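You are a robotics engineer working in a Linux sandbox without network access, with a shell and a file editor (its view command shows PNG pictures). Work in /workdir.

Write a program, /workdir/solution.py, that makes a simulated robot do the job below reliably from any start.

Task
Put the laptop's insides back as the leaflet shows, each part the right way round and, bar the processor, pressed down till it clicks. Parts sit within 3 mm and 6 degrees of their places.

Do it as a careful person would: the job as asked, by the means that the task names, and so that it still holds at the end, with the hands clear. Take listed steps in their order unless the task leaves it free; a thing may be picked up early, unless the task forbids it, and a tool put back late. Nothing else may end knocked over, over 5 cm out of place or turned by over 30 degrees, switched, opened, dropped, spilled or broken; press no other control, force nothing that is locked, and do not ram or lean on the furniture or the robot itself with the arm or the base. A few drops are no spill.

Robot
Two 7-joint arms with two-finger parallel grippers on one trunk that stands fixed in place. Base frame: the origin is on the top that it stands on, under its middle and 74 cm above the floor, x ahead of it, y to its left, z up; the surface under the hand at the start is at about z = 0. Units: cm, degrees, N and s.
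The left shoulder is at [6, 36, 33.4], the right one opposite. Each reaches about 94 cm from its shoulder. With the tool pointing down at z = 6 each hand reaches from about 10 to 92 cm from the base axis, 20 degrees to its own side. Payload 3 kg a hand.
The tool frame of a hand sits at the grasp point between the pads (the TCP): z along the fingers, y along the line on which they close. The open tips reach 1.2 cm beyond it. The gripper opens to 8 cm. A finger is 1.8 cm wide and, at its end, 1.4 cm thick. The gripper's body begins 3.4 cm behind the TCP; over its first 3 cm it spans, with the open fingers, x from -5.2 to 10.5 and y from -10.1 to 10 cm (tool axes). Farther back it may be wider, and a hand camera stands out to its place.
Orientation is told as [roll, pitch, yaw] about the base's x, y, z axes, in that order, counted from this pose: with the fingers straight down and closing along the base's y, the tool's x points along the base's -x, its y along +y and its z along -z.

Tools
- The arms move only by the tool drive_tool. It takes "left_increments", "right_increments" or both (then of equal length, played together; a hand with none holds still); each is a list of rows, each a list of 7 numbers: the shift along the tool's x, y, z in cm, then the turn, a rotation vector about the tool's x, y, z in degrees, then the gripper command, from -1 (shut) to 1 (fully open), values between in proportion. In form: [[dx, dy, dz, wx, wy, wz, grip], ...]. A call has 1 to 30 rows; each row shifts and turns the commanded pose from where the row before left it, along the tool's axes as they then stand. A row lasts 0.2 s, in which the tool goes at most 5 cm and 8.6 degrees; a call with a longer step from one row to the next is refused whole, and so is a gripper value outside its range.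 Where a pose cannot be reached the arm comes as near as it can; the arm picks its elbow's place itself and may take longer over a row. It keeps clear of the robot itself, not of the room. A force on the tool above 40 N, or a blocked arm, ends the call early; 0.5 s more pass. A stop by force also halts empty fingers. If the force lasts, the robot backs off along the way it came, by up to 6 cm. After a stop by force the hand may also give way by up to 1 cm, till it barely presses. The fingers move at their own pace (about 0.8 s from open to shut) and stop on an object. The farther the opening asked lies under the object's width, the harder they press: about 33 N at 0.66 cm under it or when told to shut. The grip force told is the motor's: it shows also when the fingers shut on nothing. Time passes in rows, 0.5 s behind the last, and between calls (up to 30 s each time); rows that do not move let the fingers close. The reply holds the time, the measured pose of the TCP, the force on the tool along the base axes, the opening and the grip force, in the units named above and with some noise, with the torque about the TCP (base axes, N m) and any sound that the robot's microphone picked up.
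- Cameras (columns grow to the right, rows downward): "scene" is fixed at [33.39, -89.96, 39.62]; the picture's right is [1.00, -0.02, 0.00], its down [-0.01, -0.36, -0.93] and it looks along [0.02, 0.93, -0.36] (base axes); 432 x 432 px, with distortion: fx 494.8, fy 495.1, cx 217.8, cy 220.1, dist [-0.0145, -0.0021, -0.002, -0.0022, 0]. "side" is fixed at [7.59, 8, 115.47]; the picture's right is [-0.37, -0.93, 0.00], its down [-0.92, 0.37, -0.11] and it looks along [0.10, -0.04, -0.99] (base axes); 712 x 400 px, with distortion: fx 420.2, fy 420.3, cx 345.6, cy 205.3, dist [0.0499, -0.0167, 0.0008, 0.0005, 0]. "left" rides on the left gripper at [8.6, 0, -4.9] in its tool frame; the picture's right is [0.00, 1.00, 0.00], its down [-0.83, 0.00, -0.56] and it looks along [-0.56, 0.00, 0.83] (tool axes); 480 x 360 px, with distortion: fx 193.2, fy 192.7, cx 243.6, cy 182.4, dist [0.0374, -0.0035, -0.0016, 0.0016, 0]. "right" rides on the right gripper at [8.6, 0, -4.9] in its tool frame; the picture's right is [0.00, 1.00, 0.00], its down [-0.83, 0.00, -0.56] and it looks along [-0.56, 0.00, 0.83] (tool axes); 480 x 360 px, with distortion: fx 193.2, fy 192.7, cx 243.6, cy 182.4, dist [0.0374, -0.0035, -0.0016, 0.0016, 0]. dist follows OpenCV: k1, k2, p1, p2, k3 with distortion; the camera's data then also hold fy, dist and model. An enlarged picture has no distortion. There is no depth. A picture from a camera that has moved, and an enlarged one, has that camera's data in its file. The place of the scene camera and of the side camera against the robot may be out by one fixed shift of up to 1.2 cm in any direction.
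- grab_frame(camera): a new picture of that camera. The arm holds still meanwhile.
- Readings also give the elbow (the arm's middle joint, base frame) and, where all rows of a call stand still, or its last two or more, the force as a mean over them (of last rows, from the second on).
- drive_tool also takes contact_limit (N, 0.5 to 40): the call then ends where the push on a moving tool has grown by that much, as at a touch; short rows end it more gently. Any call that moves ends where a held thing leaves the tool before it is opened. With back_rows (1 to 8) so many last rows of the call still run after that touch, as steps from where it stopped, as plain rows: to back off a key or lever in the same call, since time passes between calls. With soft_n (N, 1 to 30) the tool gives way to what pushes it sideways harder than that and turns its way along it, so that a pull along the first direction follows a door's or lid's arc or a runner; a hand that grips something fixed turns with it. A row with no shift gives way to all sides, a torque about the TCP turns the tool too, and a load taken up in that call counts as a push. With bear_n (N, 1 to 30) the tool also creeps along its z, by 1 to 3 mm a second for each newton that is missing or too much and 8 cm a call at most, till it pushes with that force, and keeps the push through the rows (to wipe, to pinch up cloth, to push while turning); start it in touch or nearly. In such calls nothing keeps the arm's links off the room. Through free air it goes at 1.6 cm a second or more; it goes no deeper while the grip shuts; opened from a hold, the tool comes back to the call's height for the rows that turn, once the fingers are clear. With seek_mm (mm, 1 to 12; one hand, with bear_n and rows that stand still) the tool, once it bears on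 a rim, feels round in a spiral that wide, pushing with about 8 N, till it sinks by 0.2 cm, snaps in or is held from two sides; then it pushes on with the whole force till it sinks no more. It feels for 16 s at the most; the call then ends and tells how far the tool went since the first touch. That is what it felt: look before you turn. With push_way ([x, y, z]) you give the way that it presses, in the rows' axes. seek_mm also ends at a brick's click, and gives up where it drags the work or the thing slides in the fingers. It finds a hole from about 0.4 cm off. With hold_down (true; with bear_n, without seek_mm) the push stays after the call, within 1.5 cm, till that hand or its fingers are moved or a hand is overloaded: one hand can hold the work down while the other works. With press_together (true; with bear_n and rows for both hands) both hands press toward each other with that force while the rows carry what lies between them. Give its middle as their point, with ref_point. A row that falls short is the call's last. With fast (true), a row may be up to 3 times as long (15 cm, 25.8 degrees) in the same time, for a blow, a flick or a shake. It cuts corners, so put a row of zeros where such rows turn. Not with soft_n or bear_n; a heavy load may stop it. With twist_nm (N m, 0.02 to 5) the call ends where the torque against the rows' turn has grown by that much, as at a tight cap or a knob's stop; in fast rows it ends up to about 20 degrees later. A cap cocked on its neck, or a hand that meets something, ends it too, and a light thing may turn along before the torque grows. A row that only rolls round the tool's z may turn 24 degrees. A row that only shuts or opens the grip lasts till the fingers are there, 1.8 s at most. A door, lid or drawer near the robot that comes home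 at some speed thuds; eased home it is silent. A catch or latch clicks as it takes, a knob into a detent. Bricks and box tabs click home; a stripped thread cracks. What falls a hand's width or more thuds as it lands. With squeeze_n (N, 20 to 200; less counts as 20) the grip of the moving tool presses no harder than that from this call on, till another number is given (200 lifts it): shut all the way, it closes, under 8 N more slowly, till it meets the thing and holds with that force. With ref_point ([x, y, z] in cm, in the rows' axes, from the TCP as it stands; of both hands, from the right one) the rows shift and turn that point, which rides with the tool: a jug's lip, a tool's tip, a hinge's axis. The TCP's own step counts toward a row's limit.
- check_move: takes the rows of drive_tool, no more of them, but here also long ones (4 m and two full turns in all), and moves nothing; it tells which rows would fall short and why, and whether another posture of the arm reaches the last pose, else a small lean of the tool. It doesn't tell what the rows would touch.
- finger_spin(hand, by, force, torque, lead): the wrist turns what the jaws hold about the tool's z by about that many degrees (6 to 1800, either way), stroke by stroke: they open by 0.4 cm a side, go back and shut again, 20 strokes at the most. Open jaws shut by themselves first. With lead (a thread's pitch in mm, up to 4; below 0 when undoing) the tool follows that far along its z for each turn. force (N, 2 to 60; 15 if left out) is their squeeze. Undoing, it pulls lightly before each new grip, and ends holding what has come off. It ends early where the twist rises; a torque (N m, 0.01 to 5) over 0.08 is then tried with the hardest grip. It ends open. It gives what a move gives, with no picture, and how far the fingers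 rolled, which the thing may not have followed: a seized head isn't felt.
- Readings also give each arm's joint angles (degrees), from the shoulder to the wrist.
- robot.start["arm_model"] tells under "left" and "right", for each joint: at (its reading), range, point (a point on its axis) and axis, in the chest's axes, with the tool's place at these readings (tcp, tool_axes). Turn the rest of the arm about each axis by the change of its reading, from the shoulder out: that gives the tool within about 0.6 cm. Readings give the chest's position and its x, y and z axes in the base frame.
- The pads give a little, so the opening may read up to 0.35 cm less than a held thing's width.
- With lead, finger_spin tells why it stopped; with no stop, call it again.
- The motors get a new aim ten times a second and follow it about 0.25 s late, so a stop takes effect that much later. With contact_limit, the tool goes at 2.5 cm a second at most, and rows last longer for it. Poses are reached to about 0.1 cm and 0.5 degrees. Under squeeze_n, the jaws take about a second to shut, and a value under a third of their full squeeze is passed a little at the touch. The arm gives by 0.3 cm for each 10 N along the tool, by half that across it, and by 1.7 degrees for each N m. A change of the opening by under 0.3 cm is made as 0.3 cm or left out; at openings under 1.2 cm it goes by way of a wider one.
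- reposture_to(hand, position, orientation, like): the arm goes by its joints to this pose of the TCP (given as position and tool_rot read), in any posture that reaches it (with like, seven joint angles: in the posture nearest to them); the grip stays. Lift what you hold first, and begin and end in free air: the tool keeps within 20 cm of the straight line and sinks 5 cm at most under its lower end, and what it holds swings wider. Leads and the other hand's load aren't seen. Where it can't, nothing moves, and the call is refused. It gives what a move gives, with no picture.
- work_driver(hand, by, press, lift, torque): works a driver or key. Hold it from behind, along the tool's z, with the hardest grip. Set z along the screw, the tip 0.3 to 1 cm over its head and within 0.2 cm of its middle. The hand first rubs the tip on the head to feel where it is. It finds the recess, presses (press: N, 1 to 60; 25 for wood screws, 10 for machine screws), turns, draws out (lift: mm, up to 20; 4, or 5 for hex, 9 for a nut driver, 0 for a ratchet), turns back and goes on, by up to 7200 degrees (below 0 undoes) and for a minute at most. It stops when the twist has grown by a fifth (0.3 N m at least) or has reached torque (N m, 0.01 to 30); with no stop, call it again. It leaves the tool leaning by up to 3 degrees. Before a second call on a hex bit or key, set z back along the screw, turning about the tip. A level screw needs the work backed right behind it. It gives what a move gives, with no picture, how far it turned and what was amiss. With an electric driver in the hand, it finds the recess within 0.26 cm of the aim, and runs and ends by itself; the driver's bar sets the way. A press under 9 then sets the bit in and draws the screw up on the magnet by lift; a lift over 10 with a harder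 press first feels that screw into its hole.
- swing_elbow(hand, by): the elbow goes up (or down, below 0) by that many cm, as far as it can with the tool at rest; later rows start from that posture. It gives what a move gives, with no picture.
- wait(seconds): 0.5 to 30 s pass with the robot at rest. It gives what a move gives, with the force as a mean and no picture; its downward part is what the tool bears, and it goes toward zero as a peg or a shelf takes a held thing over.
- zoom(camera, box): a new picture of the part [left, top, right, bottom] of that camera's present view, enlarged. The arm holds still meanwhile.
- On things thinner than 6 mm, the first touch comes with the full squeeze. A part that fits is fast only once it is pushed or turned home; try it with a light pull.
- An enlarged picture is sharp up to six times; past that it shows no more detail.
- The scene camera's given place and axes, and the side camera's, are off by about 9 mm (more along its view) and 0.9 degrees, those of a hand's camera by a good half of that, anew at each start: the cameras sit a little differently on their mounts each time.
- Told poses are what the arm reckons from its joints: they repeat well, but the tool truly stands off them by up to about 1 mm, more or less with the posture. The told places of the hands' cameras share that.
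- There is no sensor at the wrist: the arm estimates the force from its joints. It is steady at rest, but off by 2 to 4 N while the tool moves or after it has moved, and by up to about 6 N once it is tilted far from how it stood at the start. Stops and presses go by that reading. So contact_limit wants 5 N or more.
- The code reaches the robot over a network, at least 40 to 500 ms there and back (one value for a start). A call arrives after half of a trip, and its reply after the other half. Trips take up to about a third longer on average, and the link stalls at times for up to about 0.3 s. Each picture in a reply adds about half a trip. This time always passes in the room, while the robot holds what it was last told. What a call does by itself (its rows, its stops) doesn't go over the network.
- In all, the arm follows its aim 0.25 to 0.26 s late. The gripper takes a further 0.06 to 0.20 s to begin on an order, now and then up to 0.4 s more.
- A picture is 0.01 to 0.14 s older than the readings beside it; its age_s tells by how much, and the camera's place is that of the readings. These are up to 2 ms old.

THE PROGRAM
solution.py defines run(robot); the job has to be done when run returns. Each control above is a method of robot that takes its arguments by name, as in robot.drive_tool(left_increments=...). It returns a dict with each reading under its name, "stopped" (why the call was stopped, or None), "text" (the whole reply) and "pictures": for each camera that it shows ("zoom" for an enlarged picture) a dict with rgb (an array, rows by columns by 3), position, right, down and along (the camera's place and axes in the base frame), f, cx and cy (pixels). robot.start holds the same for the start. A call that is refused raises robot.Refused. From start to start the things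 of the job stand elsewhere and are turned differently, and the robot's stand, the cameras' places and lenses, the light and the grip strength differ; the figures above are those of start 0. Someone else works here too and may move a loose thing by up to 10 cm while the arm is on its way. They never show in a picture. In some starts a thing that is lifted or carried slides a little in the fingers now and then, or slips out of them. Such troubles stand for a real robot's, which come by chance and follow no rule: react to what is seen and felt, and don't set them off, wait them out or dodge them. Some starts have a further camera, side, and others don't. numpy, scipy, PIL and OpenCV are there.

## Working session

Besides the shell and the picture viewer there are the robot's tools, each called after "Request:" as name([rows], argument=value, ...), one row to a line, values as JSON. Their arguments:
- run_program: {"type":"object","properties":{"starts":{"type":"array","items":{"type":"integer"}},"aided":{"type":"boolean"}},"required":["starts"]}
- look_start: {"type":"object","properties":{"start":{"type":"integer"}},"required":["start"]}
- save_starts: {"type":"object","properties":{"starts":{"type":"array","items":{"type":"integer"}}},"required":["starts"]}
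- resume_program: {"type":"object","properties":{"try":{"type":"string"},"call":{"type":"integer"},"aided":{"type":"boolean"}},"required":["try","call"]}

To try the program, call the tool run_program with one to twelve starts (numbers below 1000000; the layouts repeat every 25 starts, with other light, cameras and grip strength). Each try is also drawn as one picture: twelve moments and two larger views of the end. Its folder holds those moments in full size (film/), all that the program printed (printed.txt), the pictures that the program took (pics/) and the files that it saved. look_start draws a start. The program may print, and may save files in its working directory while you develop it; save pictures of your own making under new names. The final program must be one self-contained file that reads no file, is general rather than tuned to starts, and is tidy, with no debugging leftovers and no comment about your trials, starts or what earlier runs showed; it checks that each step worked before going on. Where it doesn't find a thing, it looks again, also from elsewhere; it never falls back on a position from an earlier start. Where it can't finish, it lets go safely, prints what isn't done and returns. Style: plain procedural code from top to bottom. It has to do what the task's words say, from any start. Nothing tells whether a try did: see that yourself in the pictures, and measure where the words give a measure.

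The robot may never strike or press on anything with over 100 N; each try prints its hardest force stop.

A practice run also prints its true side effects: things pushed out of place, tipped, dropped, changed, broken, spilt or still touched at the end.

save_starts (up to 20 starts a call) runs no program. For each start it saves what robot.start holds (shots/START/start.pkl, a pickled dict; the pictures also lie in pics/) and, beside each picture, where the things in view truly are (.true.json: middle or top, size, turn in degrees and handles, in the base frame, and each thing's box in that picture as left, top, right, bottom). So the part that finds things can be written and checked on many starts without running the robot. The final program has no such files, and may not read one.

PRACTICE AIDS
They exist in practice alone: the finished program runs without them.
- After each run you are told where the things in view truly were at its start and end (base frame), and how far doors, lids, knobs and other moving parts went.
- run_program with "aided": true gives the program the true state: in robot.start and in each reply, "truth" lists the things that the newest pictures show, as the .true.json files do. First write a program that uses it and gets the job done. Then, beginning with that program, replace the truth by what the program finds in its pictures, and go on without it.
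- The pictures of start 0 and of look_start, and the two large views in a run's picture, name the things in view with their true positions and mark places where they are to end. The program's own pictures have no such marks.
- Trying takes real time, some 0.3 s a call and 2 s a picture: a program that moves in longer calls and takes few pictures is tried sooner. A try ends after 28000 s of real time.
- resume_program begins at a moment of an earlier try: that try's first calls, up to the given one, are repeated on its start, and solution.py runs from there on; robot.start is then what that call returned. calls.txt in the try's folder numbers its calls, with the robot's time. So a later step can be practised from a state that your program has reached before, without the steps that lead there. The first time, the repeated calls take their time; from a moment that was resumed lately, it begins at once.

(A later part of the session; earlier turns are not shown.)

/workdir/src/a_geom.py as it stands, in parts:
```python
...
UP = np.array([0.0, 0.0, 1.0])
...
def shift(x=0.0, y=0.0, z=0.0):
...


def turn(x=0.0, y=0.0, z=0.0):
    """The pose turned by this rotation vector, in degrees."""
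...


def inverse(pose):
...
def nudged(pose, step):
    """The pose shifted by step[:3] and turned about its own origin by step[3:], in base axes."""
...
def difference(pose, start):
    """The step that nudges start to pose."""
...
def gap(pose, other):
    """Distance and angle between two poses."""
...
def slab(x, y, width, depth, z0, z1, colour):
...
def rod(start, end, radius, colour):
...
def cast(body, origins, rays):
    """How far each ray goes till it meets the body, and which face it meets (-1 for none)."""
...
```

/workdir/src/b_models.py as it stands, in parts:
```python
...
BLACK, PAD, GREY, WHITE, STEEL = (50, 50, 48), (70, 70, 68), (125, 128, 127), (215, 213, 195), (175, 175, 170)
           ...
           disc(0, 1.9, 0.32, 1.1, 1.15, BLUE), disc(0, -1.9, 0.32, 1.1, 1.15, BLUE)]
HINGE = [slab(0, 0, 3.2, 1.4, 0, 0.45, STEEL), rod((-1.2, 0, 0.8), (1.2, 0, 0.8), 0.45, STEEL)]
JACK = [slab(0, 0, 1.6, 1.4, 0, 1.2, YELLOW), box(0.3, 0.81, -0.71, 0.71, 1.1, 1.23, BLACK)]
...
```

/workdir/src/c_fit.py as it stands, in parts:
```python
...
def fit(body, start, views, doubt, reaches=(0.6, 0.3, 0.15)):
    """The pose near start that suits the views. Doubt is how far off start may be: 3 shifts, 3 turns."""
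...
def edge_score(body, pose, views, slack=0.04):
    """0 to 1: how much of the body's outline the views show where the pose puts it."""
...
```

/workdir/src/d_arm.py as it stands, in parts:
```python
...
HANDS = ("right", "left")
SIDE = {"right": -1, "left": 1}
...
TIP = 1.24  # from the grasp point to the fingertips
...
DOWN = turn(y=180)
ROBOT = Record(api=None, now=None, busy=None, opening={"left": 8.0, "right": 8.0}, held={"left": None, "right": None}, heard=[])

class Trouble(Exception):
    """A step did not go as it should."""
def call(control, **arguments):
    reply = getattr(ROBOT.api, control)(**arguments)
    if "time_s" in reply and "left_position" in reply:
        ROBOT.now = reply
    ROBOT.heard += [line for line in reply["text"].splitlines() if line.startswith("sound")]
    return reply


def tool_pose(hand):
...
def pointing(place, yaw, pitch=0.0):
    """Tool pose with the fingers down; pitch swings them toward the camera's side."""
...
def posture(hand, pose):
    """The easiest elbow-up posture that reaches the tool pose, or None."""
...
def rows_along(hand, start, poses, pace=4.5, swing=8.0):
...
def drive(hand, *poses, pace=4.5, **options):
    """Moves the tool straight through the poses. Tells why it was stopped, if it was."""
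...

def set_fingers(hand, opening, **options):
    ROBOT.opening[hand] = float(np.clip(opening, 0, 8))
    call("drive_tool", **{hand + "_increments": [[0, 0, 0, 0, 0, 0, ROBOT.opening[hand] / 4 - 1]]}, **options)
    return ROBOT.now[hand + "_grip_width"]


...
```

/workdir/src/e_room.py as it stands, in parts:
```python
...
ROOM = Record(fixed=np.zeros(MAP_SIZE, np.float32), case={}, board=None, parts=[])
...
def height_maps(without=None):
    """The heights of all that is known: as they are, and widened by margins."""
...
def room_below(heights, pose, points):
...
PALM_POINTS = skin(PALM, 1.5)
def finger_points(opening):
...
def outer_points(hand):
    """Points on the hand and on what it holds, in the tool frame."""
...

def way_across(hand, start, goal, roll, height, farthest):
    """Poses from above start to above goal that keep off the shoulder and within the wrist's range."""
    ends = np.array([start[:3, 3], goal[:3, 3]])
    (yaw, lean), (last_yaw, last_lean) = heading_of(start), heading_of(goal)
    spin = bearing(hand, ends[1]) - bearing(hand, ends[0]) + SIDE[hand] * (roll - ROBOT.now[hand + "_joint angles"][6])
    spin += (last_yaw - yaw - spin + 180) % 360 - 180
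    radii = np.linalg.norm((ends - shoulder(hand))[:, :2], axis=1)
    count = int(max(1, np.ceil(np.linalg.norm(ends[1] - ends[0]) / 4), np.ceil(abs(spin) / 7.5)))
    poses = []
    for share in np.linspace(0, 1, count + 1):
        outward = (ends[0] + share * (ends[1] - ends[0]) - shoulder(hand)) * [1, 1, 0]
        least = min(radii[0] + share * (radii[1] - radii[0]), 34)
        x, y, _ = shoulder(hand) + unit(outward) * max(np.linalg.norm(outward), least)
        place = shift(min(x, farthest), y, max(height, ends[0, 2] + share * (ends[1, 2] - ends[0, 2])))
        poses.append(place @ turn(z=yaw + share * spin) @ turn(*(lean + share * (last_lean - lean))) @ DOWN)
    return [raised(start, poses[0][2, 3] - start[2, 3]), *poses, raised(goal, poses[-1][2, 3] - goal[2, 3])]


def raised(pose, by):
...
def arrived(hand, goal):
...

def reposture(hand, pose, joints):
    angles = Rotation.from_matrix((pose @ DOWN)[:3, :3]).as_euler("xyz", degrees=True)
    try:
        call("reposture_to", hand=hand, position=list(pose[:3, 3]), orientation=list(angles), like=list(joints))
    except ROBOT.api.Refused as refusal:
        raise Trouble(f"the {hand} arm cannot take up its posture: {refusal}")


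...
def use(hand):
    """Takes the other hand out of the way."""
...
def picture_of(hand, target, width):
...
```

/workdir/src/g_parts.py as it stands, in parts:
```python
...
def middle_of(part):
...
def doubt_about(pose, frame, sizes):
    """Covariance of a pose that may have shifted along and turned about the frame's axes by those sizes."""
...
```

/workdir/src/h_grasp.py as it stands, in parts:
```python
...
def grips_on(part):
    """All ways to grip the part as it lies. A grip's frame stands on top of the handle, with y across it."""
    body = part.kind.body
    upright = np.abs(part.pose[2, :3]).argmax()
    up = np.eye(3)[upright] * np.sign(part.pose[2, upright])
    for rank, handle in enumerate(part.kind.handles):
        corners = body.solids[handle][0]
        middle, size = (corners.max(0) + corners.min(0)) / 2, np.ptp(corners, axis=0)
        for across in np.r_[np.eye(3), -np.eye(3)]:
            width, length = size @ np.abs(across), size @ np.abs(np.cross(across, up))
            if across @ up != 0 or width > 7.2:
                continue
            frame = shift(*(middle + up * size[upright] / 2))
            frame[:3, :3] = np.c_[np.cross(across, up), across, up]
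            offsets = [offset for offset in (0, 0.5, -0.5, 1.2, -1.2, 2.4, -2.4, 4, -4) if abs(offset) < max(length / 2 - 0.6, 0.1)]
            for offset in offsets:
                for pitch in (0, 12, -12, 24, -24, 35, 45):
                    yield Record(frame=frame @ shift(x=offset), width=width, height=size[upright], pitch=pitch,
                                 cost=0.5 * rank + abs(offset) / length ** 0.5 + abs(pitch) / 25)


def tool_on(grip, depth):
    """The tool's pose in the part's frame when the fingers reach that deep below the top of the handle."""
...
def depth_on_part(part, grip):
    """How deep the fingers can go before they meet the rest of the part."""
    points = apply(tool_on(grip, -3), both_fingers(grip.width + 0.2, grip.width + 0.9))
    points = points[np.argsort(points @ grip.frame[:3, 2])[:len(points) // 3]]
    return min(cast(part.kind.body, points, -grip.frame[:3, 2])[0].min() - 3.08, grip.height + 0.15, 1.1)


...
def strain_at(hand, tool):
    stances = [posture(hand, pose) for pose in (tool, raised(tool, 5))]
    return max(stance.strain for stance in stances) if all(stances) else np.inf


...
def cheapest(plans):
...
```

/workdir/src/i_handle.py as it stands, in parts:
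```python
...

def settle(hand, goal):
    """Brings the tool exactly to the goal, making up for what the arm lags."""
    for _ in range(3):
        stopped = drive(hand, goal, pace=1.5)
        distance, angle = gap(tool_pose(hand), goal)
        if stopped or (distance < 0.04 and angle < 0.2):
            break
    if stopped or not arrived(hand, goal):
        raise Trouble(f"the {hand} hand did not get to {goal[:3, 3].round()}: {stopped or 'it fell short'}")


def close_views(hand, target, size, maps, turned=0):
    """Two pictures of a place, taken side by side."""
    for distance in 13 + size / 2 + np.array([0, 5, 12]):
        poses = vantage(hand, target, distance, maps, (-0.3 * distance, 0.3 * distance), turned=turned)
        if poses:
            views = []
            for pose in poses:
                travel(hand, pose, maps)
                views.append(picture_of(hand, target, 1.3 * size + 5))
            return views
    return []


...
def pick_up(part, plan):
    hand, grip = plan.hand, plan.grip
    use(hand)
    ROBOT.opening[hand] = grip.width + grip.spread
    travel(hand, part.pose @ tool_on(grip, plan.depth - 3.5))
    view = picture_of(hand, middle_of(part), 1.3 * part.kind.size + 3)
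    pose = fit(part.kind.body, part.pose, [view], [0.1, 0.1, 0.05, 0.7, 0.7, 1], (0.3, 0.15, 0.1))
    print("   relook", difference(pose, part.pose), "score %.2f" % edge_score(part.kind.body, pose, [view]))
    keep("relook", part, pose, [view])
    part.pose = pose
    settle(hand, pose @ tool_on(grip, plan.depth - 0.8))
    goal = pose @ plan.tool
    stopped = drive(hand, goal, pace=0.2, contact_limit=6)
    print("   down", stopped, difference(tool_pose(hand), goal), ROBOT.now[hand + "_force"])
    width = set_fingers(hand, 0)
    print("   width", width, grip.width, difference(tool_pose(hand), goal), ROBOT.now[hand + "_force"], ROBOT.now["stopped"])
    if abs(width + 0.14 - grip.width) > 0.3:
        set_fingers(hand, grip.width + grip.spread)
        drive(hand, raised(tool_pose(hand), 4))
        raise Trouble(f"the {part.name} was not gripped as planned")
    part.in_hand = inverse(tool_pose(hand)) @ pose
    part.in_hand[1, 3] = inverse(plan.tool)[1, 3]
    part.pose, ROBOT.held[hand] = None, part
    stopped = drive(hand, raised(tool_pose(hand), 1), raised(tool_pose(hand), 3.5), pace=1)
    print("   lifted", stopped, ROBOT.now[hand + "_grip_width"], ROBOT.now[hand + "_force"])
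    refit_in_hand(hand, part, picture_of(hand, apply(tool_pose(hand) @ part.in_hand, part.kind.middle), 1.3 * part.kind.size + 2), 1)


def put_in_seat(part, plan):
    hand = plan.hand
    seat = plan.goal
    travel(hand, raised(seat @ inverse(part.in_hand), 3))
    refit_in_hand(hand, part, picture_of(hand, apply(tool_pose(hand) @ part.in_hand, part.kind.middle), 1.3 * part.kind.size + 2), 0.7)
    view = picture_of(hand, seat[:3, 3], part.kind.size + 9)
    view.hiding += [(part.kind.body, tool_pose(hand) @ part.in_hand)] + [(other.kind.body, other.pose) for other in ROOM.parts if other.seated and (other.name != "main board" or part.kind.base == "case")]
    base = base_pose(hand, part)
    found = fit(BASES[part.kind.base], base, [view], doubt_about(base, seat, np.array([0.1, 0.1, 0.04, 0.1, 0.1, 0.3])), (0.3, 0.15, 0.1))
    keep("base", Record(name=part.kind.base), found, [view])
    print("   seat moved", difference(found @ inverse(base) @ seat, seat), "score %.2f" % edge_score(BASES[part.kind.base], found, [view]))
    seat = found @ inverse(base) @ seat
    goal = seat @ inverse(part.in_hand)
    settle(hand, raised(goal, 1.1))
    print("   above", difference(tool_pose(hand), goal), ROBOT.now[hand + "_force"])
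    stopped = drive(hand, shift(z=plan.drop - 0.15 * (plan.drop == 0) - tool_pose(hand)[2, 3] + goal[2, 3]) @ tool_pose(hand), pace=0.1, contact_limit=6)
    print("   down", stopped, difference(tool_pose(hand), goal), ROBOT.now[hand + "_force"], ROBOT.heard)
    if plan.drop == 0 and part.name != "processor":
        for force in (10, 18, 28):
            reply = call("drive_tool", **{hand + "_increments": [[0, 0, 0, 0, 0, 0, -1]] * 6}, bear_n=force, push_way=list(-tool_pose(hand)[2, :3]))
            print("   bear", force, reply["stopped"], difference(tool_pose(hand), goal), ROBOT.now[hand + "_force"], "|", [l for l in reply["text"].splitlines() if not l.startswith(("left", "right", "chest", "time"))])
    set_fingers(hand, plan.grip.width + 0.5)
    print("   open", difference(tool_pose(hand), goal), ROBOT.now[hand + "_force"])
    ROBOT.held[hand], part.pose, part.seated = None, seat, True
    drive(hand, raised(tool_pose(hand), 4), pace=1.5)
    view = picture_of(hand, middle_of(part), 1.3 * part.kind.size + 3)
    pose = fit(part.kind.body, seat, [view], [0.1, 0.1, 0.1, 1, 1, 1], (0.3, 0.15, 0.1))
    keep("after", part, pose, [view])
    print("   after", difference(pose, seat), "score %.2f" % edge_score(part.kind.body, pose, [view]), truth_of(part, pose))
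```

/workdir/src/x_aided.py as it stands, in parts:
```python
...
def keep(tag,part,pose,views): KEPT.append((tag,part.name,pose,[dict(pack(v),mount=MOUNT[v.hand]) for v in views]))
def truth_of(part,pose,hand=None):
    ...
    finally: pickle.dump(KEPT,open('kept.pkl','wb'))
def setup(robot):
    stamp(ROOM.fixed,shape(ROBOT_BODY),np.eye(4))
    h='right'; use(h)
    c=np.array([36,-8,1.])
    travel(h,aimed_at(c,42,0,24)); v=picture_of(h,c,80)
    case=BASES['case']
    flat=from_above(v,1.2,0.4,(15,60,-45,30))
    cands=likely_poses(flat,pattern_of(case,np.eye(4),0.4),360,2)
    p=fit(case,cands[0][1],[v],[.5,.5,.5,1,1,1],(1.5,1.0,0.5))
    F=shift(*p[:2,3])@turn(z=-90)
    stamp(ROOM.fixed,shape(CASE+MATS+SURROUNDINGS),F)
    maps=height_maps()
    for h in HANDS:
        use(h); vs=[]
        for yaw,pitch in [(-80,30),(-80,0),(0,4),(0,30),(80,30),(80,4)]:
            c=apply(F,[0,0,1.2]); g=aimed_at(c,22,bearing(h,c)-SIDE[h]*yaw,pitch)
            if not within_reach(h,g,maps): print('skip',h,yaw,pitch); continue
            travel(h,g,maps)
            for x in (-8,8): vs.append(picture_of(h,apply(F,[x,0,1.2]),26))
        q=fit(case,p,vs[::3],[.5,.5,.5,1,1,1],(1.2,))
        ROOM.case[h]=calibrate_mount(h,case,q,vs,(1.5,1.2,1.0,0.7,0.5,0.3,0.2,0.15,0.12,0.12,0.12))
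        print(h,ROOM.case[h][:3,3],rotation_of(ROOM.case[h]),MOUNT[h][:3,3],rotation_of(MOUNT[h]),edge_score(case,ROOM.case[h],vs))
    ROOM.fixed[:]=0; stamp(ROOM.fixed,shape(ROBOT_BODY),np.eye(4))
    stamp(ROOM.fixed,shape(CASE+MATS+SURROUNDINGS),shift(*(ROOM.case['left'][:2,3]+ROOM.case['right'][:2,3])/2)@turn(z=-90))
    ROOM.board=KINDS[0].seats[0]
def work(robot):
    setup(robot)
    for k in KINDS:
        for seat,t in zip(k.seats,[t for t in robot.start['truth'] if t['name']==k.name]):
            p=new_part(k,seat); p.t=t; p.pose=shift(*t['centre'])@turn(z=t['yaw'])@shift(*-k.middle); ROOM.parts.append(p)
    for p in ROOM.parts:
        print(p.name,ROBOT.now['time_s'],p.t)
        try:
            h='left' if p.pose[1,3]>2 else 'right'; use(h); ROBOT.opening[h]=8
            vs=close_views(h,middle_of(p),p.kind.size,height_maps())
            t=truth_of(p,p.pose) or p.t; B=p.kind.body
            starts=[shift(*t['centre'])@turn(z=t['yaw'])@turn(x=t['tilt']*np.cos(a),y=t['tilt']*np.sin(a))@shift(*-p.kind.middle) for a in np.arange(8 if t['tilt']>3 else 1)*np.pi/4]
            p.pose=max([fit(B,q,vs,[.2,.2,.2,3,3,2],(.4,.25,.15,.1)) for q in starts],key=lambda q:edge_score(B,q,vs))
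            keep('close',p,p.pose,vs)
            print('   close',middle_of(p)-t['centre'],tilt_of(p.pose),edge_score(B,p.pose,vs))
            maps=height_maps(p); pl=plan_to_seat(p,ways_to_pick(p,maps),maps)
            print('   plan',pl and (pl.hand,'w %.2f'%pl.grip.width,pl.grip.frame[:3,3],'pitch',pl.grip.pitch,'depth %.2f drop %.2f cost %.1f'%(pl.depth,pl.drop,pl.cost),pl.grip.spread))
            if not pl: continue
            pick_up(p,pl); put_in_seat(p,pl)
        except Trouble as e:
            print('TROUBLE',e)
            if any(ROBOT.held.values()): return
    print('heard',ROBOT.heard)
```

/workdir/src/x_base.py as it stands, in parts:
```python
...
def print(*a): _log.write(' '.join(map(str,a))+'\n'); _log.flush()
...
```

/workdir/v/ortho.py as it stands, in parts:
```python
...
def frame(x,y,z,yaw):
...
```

```bash
cd /workdir
python3 - <<'P'
s=open('src/d_arm.py').read()
s=s.replace('''    ROBOT.heard += [line for line in reply["text"].splitlines() if line.startswith("sound")]
''','''    ROBOT.clicks += any(line.startswith("heard") and ("snap" in line or "click" in line) for line in reply["text"].splitlines())
''').replace("heard=[])","clicks=0)")
s=s.replace('''def set_fingers''','''def in_reach(hand, poses):
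    """Asks the robot whether the tool can go straight through these poses from where it is."""
    picked = [poses[index] for index in np.unique(np.round(np.linspace(0, len(poses) - 1, 30)).astype(int))]
    rows = rows_along(hand, tool_pose(hand), picked, pace=400, swing=360)
    text = call("check_move", **{hand + "_increments": rows})["text"]
    if "every row is in reach" not in text: print("   CHECK", hand, tool_pose(hand)[:3, 3], poses[-1][:3, 3], ROBOT.now[hand + "_joint angles"], posture(hand, poses[-1]).joints, len(rows), text[:600])
    return "every row is in reach" in text


def set_fingers''')
open('src/d_arm.py','w').write(s)

s=open('src/e_room.py').read()
s=s.replace("def way_across(hand, start, goal, roll, height, farthest):","def way_across(hand, start, goal, roll, height, band):")
s=s.replace("place = shift(min(x, farthest), y,","place = shift(np.clip(x, *band), y,")
s=s.replace('''    return [raised(start, poses[0][2, 3] - start[2, 3]), *poses, raised(goal, poses[-1][2, 3] - goal[2, 3])]
''','''    lifted = raised(start, poses[0][2, 3] - start[2, 3]), raised(goal, poses[-1][2, 3] - goal[2, 3])
    return [*between(lifted[0], poses[0]), *poses, *between(lifted[1], poses[-1])[::-1]]


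def between(start, end):
    count = int(np.ceil(gap(end, start)[0] / 4 - 0.01))
    return [nudged(start, difference(end, start) * index / count) for index in range(count)]
''')
a=s.index('def reposture'); b=s.index('def use')
s=s[:a]+'''def clear_ways(hand, goal, roll, maps):
    """Ways to the goal that keep clear of all that is known: the lowest one in each band of x."""
    start, points = tool_pose(hand), outer_points(hand)
    for lowest, band in [(3, (-9, 90)), (3, (22, 52)), (3, (30, 45)), (17, (36, 38))]:
        for height in range(lowest, lowest + 22, 2):
            way = way_across(hand, start, goal, roll, height, band)
            if all(room_below(maps.wide, pose, points) > 1.8 for pose in way):
                yield way
                break


def stretch(hand, maps):
    """Takes the hand into free air and the arm into its easiest posture."""
    free = pointing((42, 26 * SIDE[hand], 24), 0)
    joints = posture(hand, free).joints
    way = next(clear_ways(hand, free, joints[6], maps), None)
    if way is None or drive(hand, *way, free) or gap(tool_pose(hand), free)[0] > 12:
        raise Trouble(f"the {hand} hand cannot get into free air")
    try:
        call("reposture_to", hand=hand, position=list(free[:3, 3]), orientation=[0, 0, 0], like=list(joints))
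    except ROBOT.api.Refused:
        raise Trouble(f"the {hand} arm cannot take up its posture")


def travel(hand, goal, maps=None, onward=()):
    """Goes up, across and down to the goal, if the arm can go on from there to the onward poses."""
    maps, stance = maps or height_maps(), posture(hand, goal)
    if stance is None:
        raise Trouble(f"the {hand} hand cannot reach {goal[:3, 3].round()}")
    for stretched in (False, True):
        way = next((way for way in clear_ways(hand, goal, stance.joints[6], maps) if in_reach(hand, [*way, goal, *onward])), None)
        if way or stretched:
            break
        print("   STRETCH")
        stretch(hand, maps)
    if way is None:
        raise Trouble(f"the {hand} hand has no way to {goal[:3, 3].round()}")
    rise = difference(goal, way[-1])[2]
    stopped = drive(hand, *way, *[raised(goal, height) for height in (1.5, 0) if height <= abs(rise)])
    if not stopped and not arrived(hand, goal):
        stopped = drive(hand, goal, pace=2)
    if np.linalg.norm(ROBOT.now[hand + "_elbow"] - stance.elbow) > 12: print("   ELBOW", goal[:3, 3], ROBOT.now[hand + "_joint angles"], stance.joints)
    if stopped or not arrived(hand, goal):
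        raise Trouble(f"the {hand} hand did not get to {goal[:3, 3].round()}: {stopped or 'it fell short'}")


'''+s[b:]
open('src/e_room.py','w').write(s)

s=open('src/b_models.py').read()
s=s.replace("HINGE = [slab(0, 0, 3.2, 1.4, 0, 0.45, STEEL),","HINGE = [slab(0, 0, 3.2, 1.4, 0, 0.45, STEEL),").replace("rod((-1.2, 0, 0.8), (1.2, 0, 0.8), 0.45, STEEL)]","rod((-1.2, 0, 0.8), (1.2, 0, 0.8), 0.45, STEEL)]")
open('src/b_models.py','w').write(s)

s=open('src/h_grasp.py').read()
s=s.replace("for pitch in (0, 12, -12, 24, -24, 35, 45):","for pitch in (0, 12, -12, 24, -24, 35, 45)[:1 if part.name == \"coin cell\" else 7]:")
s=s.replace("[0].min() - 3.08,","[0].min() - 3.17,")
s=s.replace('''    return max(stance.strain for stance in stances) if all(stances) else np.inf
''','''    crossing = max(0, -SIDE[hand] * tool[1, 3] - 8) / 12
    return max(stance.strain for stance in stances) + crossing if all(stances) else np.inf
''')
open('src/h_grasp.py','w').write(s)

s=open('src/i_handle.py').read()
a=s.index('def settle'); b=s.index('def close_views')
s=s[:a]+'''def close_in(hand, goal, way, distances):
    """Nears the goal from that way in stages, each of which makes up for the lag of the last."""
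    for distance in distances:
        stage = shift(*way * distance) @ goal
        stopped = drive(hand, stage, pace=0.6, contact_limit=9)
        print("   stage %.2f" % distance, difference(tool_pose(hand), stage), stopped)
        if stopped or not arrived(hand, stage):
            raise Trouble(f"the {hand} hand did not get to {goal[:3, 3].round()}: {stopped or 'it fell short'}")


def bear_down(hand, force, **options):
    rows = [[0, 0, 0, 0, 0, 0, ROBOT.opening[hand] / 4 - 1]] * 6
    return call("drive_tool", **{hand + "_increments": rows}, bear_n=force, push_way=list(-tool_pose(hand)[2, :3]), **options)


'''+s[b:]
s=s.replace("travel(hand, part.pose @ tool_on(grip, plan.depth - 3.5))","travel(hand, part.pose @ tool_on(grip, plan.depth - 3.5), onward=[part.pose @ plan.tool])")
s=s.replace('''    settle(hand, pose @ tool_on(grip, plan.depth - 0.8))
    goal = pose @ plan.tool
''','''    goal = pose @ plan.tool
    close_in(hand, goal, pose[:3, :3] @ grip.frame[:3, 2], plan.depth + np.array([1.2, 0.4]))
''')
s=s.replace("if abs(width + 0.14 - grip.width) > 0.3:","if not -0.4 < width - grip.width < 0.5:")
a=s.index('    settle(hand, raised(goal, 1.1))')
s=s[:a]+'''    entry = 0.25 - room_below(height_maps().roomy, seat, part.kind.points)
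    close_in(hand, goal, UP, max(entry, plan.drop + 0.25) + np.array([1.0, 0.45, 0]))
    stopped = drive(hand, raised(goal, plan.drop - 0.03), pace=0.1, contact_limit=5)
    print("   down", stopped, difference(tool_pose(hand), goal), ROBOT.now[hand + "_force"])
    if plan.drop < 0.15 and part.name != "processor" and difference(tool_pose(hand), goal)[2] > 0.22:
        t0 = ROBOT.now["time_s"]
        reply = bear_down(hand, 7, seek_mm=2)
        print("   seek", "%.1f s" % (reply["time_s"] - t0), reply["stopped"], difference(tool_pose(hand), goal), ROBOT.now[hand + "_force"], "|", [l for l in reply["text"].splitlines() if not l.startswith(("left", "right", "chest", "time"))])
    set_fingers(hand, ROBOT.now[hand + "_grip_width"] + 0.7)
    print("   open", difference(tool_pose(hand), goal), ROBOT.now[hand + "_force"], ROBOT.now[hand + "_grip_width"])
    ROBOT.held[hand], part.pose = None, raised(seat, 0.15)
    drive(hand, raised(tool_pose(hand), 1), raised(tool_pose(hand), 4), pace=1.5)
    view = picture_of(hand, middle_of(part), 1.3 * part.kind.size + 3)
    pose = fit(part.kind.body, part.pose, [view], doubt_about(part.pose, part.pose, np.array([0.1, 0.1, 0.1, 4, 4, 2])), (0.3, 0.15, 0.1))
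    keep("after", part, pose, [view])
    print("   after", difference(pose, seat), "score %.2f" % edge_score(part.kind.body, pose, [view]), truth_of(part, pose))
    part.pose, part.seated = seat, True


def way_to_press(part):
    """The hand and the pose in which its shut fingertips rest on the middle of the part."""
    maps, body = height_maps(part), part.kind.body
    x, y = body.solids[1][0].mean(0)[:2] if part.name == "main board" else (0, 0)
    spots = [(x + dx, y + dy, 5) for dx in (-0.4, 0.4, 0) for dy in (-0.6, 0.6, 0)]
    top = part.pose @ shift(x, y, 5 - cast(body, np.array(spots), -UP)[0].min())
    choices = []
    for hand in HANDS:
        for yaw in range(0, 360, 90):
            for pitch in (0, 12, -12, 24):
                lean = np.radians(pitch)
                tool = top @ turn(z=yaw) @ shift(-0.75 * np.sign(lean) * np.cos(lean), 0, 0.75 * abs(np.sin(lean))) @ turn(y=pitch) @ DOWN @ shift(z=-TIP)
                room = min(room_below(maps.sharp, tool, finger_points(0)), room_below(maps.wide, tool, PALM_POINTS))
                cost = strain_at(hand, tool) + abs(pitch) / 20 + 12 * max(0, 0.2 - room) + 0.7 * (hand != ROBOT.busy)
                choices.append(Record(hand=hand, tool=tool, cost=cost + gap(tool, tool_pose(hand))[1] / 300, pitch=pitch, room=room))
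    return cheapest(choices)


def press_home(part):
    plan = way_to_press(part)
    hand = plan.hand
    print("   press", hand, plan.pitch, "room %.2f" % plan.room)
    use(hand)
    ROBOT.opening[hand] = 0
    travel(hand, raised(plan.tool, 2.5), onward=[plan.tool])
    close_in(hand, plan.tool, UP, [0.8])
    stopped = drive(hand, raised(plan.tool, -0.3), pace=0.15, contact_limit=5)
    print("   touch", stopped, difference(tool_pose(hand), plan.tool), ROBOT.now[hand + "_force"], ROBOT.now[hand + "_grip_width"])
    clicks = ROBOT.clicks
    for force in (12, 20, 30):
        t0 = ROBOT.now["time_s"]
        reply = bear_down(hand, force, **({"soft_n": 3} if SOFT else {}))
        print("   bear", force, "%.1f s" % (reply["time_s"] - t0), reply["stopped"], difference(tool_pose(hand), plan.tool), ROBOT.now[hand + "_force"])
        if ROBOT.clicks > clicks:
            break
    drive(hand, raised(tool_pose(hand), 4), pace=1.5)
    print("   pressed", truth_of(part, part.pose))
'''
s=s.replace("travel(hand, raised(seat @ inverse(part.in_hand), 3))","travel(hand, raised(seat @ inverse(part.in_hand), 3.2), onward=[seat @ inverse(part.in_hand)])")
open('src/i_handle.py','w').write(s)

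s=open('src/x_aided.py').read()
s=s.replace("pick_up(p,pl); put_in_seat(p,pl)","pick_up(p,pl); put_in_seat(p,pl)\n            if p.name!='processor': press_home(p)")
s=s.replace("    print('heard',ROBOT.heard)\n","")
s=s.replace("KEPT=[]","KEPT=[]; SOFT=True")
s=s.replace("    setup(robot)\n","    global SOFT\n    setup(robot)\n    SOFT=ROOM.case['left'][1,3]>0\n")
open('src/x_aided.py','w').write(s)
s=open('src/x_base.py').read()
s+='''_call=call; NCALL=[0]
def call(control,**a):
    r=_call(control,**a); NCALL[0]+=1
    for l in r['text'].splitlines():
        if l.startswith('heard'): print('   HEARD',NCALL[0],control,l)
    return r
'''
open('src/x_base.py','w').write(s)
P
cat > v/show <<'P'
#!/bin/bash
# v/show log [exclude regex]
sed -e 's/stopped in row \([0-9]*\) (.* hand): the force on the tool changed.*tool got/TOUCH\1/' -e "s/'size.*'yaw/'yaw/" -e "s/{'name': '[a-z ]*', //" -e "s/'//g" -e 's/\[ */[/g' -e 's/  */ /g' $1 | grep -v -E "^ (${2:-zzz})" | cut -c1-${3:-200}
P
chmod +x v/show; v/build base aided
```

```text
(no output)
```

Request:
run_program(starts=[10,6], aided=true)

```text
start 10: the program ran to its end; ended at 435 s after 348 calls; force stops 0; side effects: lap hinge1 is still touched; picture: runs/027_start10/film.png
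truly, at the start (base frame, cm): processor middle [18.0, -5.1, 0.2], turned 148.0 degrees; main board middle [47.8, 42.8, 1.5], turned 11.0 degrees; cooling fan middle [15.6, 19.6, 0.6], turned 45.0 degrees; hard drive middle [30.8, 35.1, 1.0], turned 103.0 degrees; flat battery middle [52.6, -29.2, 1.0], turned -74.0 degrees; speaker middle [39.3, -19.1, 1.1], turned -84.0 degrees; speaker middle [40.4, -22.7, 1.4], turned -91.0 degrees; lid hinge middle [3.0, -12.5, 0.6], turned 122.0 degrees; lid hinge middle [28.8, -14.7, 1.2], turned 81.0 degrees; power jack middle [31.3, 22.4, 0.9], turned 82.0 degrees; port board middle [31.4, -31.5, 1.3], turned -90.0 degrees; memory stick middle [24.6, -20.0, 1.0], turned -90.0 degrees; memory stick middle [24.6, -30.2, 1.0], turned -90.0 degrees; radio card middle [31.5, -23.9, 1.0], turned -92.0 degrees; coin cell middle [39.6, -36.0, 0.4], turned -105.0 degrees; heat sink middle [18.0, 6.7, 1.2], turned 8.0 degrees
truly, at the end (base frame, cm): processor middle [42.8, 7.3, 2.3], turned -90.0 degrees; main board middle [41.1, 2.5, 2.4], turned -90.0 degrees; cooling fan middle [38.4, 16.2, 1.9], turned -90.0 degrees; hard drive middle [30.8, 35.1, 1.0], turned 103.0 degrees; flat battery middle [52.6, -29.2, 1.0], turned -74.0 degrees; speaker middle [39.3, -19.1, 1.1], turned -84.0 degrees; speaker middle [40.4, -22.7, 1.4], turned -91.0 degrees; lid hinge middle [3.0, -12.5, 0.6], turned 122.0 degrees; lid hinge middle [30.3, -15.5, 5.2], turned 83.0 degrees; power jack middle [31.3, 22.4, 0.9], turned 82.0 degrees; port board middle [31.4, -31.5, 1.3], turned -90.0 degrees; memory stick middle [44.0, -2.1, 2.3], turned -90.0 degrees; memory stick middle [24.6, -30.2, 1.0], turned -90.0 degrees; radio card middle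 [37.6, 8.5, 2.3], turned -90.0 degrees; coin cell middle [39.6, -36.0, 0.4], turned -105.0 degrees; heat sink middle [42.8, 11.5, 2.5], turned -90.0 degrees

start 6: the program ran to its end; ended at 887 s after 632 calls; force stops 1, the hardest at 40 N; side effects: none; picture: runs/027_start6/film.png
truly, at the start (base frame, cm): processor middle [22.6, -23.1, 0.8], turned -50.0 degrees; main board middle [48.7, 16.3, 1.7], turned 134.0 degrees; cooling fan middle [24.4, 16.1, 1.4], turned 175.0 degrees; hard drive middle [14.2, -17.3, 0.4], turned -109.0 degrees; flat battery middle [58.6, -46.7, 0.5], turned 96.0 degrees; speaker middle [37.3, -39.2, 1.0], turned -86.0 degrees; speaker middle [38.9, -42.7, 1.4], turned -90.0 degrees; lid hinge middle [50.8, -20.9, 0.6], turned 28.0 degrees; lid hinge middle [8.9, -51.3, 0.6], turned -13.0 degrees; power jack middle [25.1, 23.2, 0.8], turned 85.0 degrees; port board middle [31.4, -51.5, 1.3], turned -90.0 degrees; memory stick middle [24.6, -40.0, 1.0], turned -90.0 degrees; memory stick middle [24.6, -50.2, 1.0], turned -90.0 degrees; radio card middle [37.7, -49.1, 1.0], turned -115.0 degrees; coin cell middle [28.1, -57.0, 0.4], turned -92.0 degrees; heat sink middle [16.8, 6.9, 1.1], turned 16.0 degrees
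truly, at the end (base frame, cm): processor middle [22.6, -23.1, 0.8], turned -50.0 degrees; main board middle [41.2, -17.5, 2.4], turned -90.0 degrees; cooling fan middle [38.4, -3.8, 1.9], turned -90.0 degrees; hard drive middle [30.1, -7.9, 1.8], turned -90.0 degrees; flat battery middle [30.1, -20.5, 1.8], turned -90.0 degrees; speaker middle [29.6, -1.7, 1.9], turned -90.0 degrees; speaker middle [29.6, -30.3, 1.9], turned 90.0 degrees; lid hinge middle [45.8, -3.4, 2.0], turned 90.0 degrees; lid hinge middle [45.8, -29.2, 2.0], turned 90.0 degrees; power jack middle [42.0, -30.6, 2.0], turned -90.0 degrees; port board middle [37.2, -30.0, 1.9], turned -90.0 degrees; memory stick middle [44.0, -22.1, 2.3], turned -90.0 degrees; memory stick middle [38.4, -22.1, 2.3], turned -90.0 degrees; radio card middle [37.7, -11.5, 2.3], turned -90.0 degrees; coin cell middle [28.0, -57.8, 0.4], turned -95.0 degrees; heat sink middle [42.8, -8.5, 2.5], turned -91.0 degrees
```

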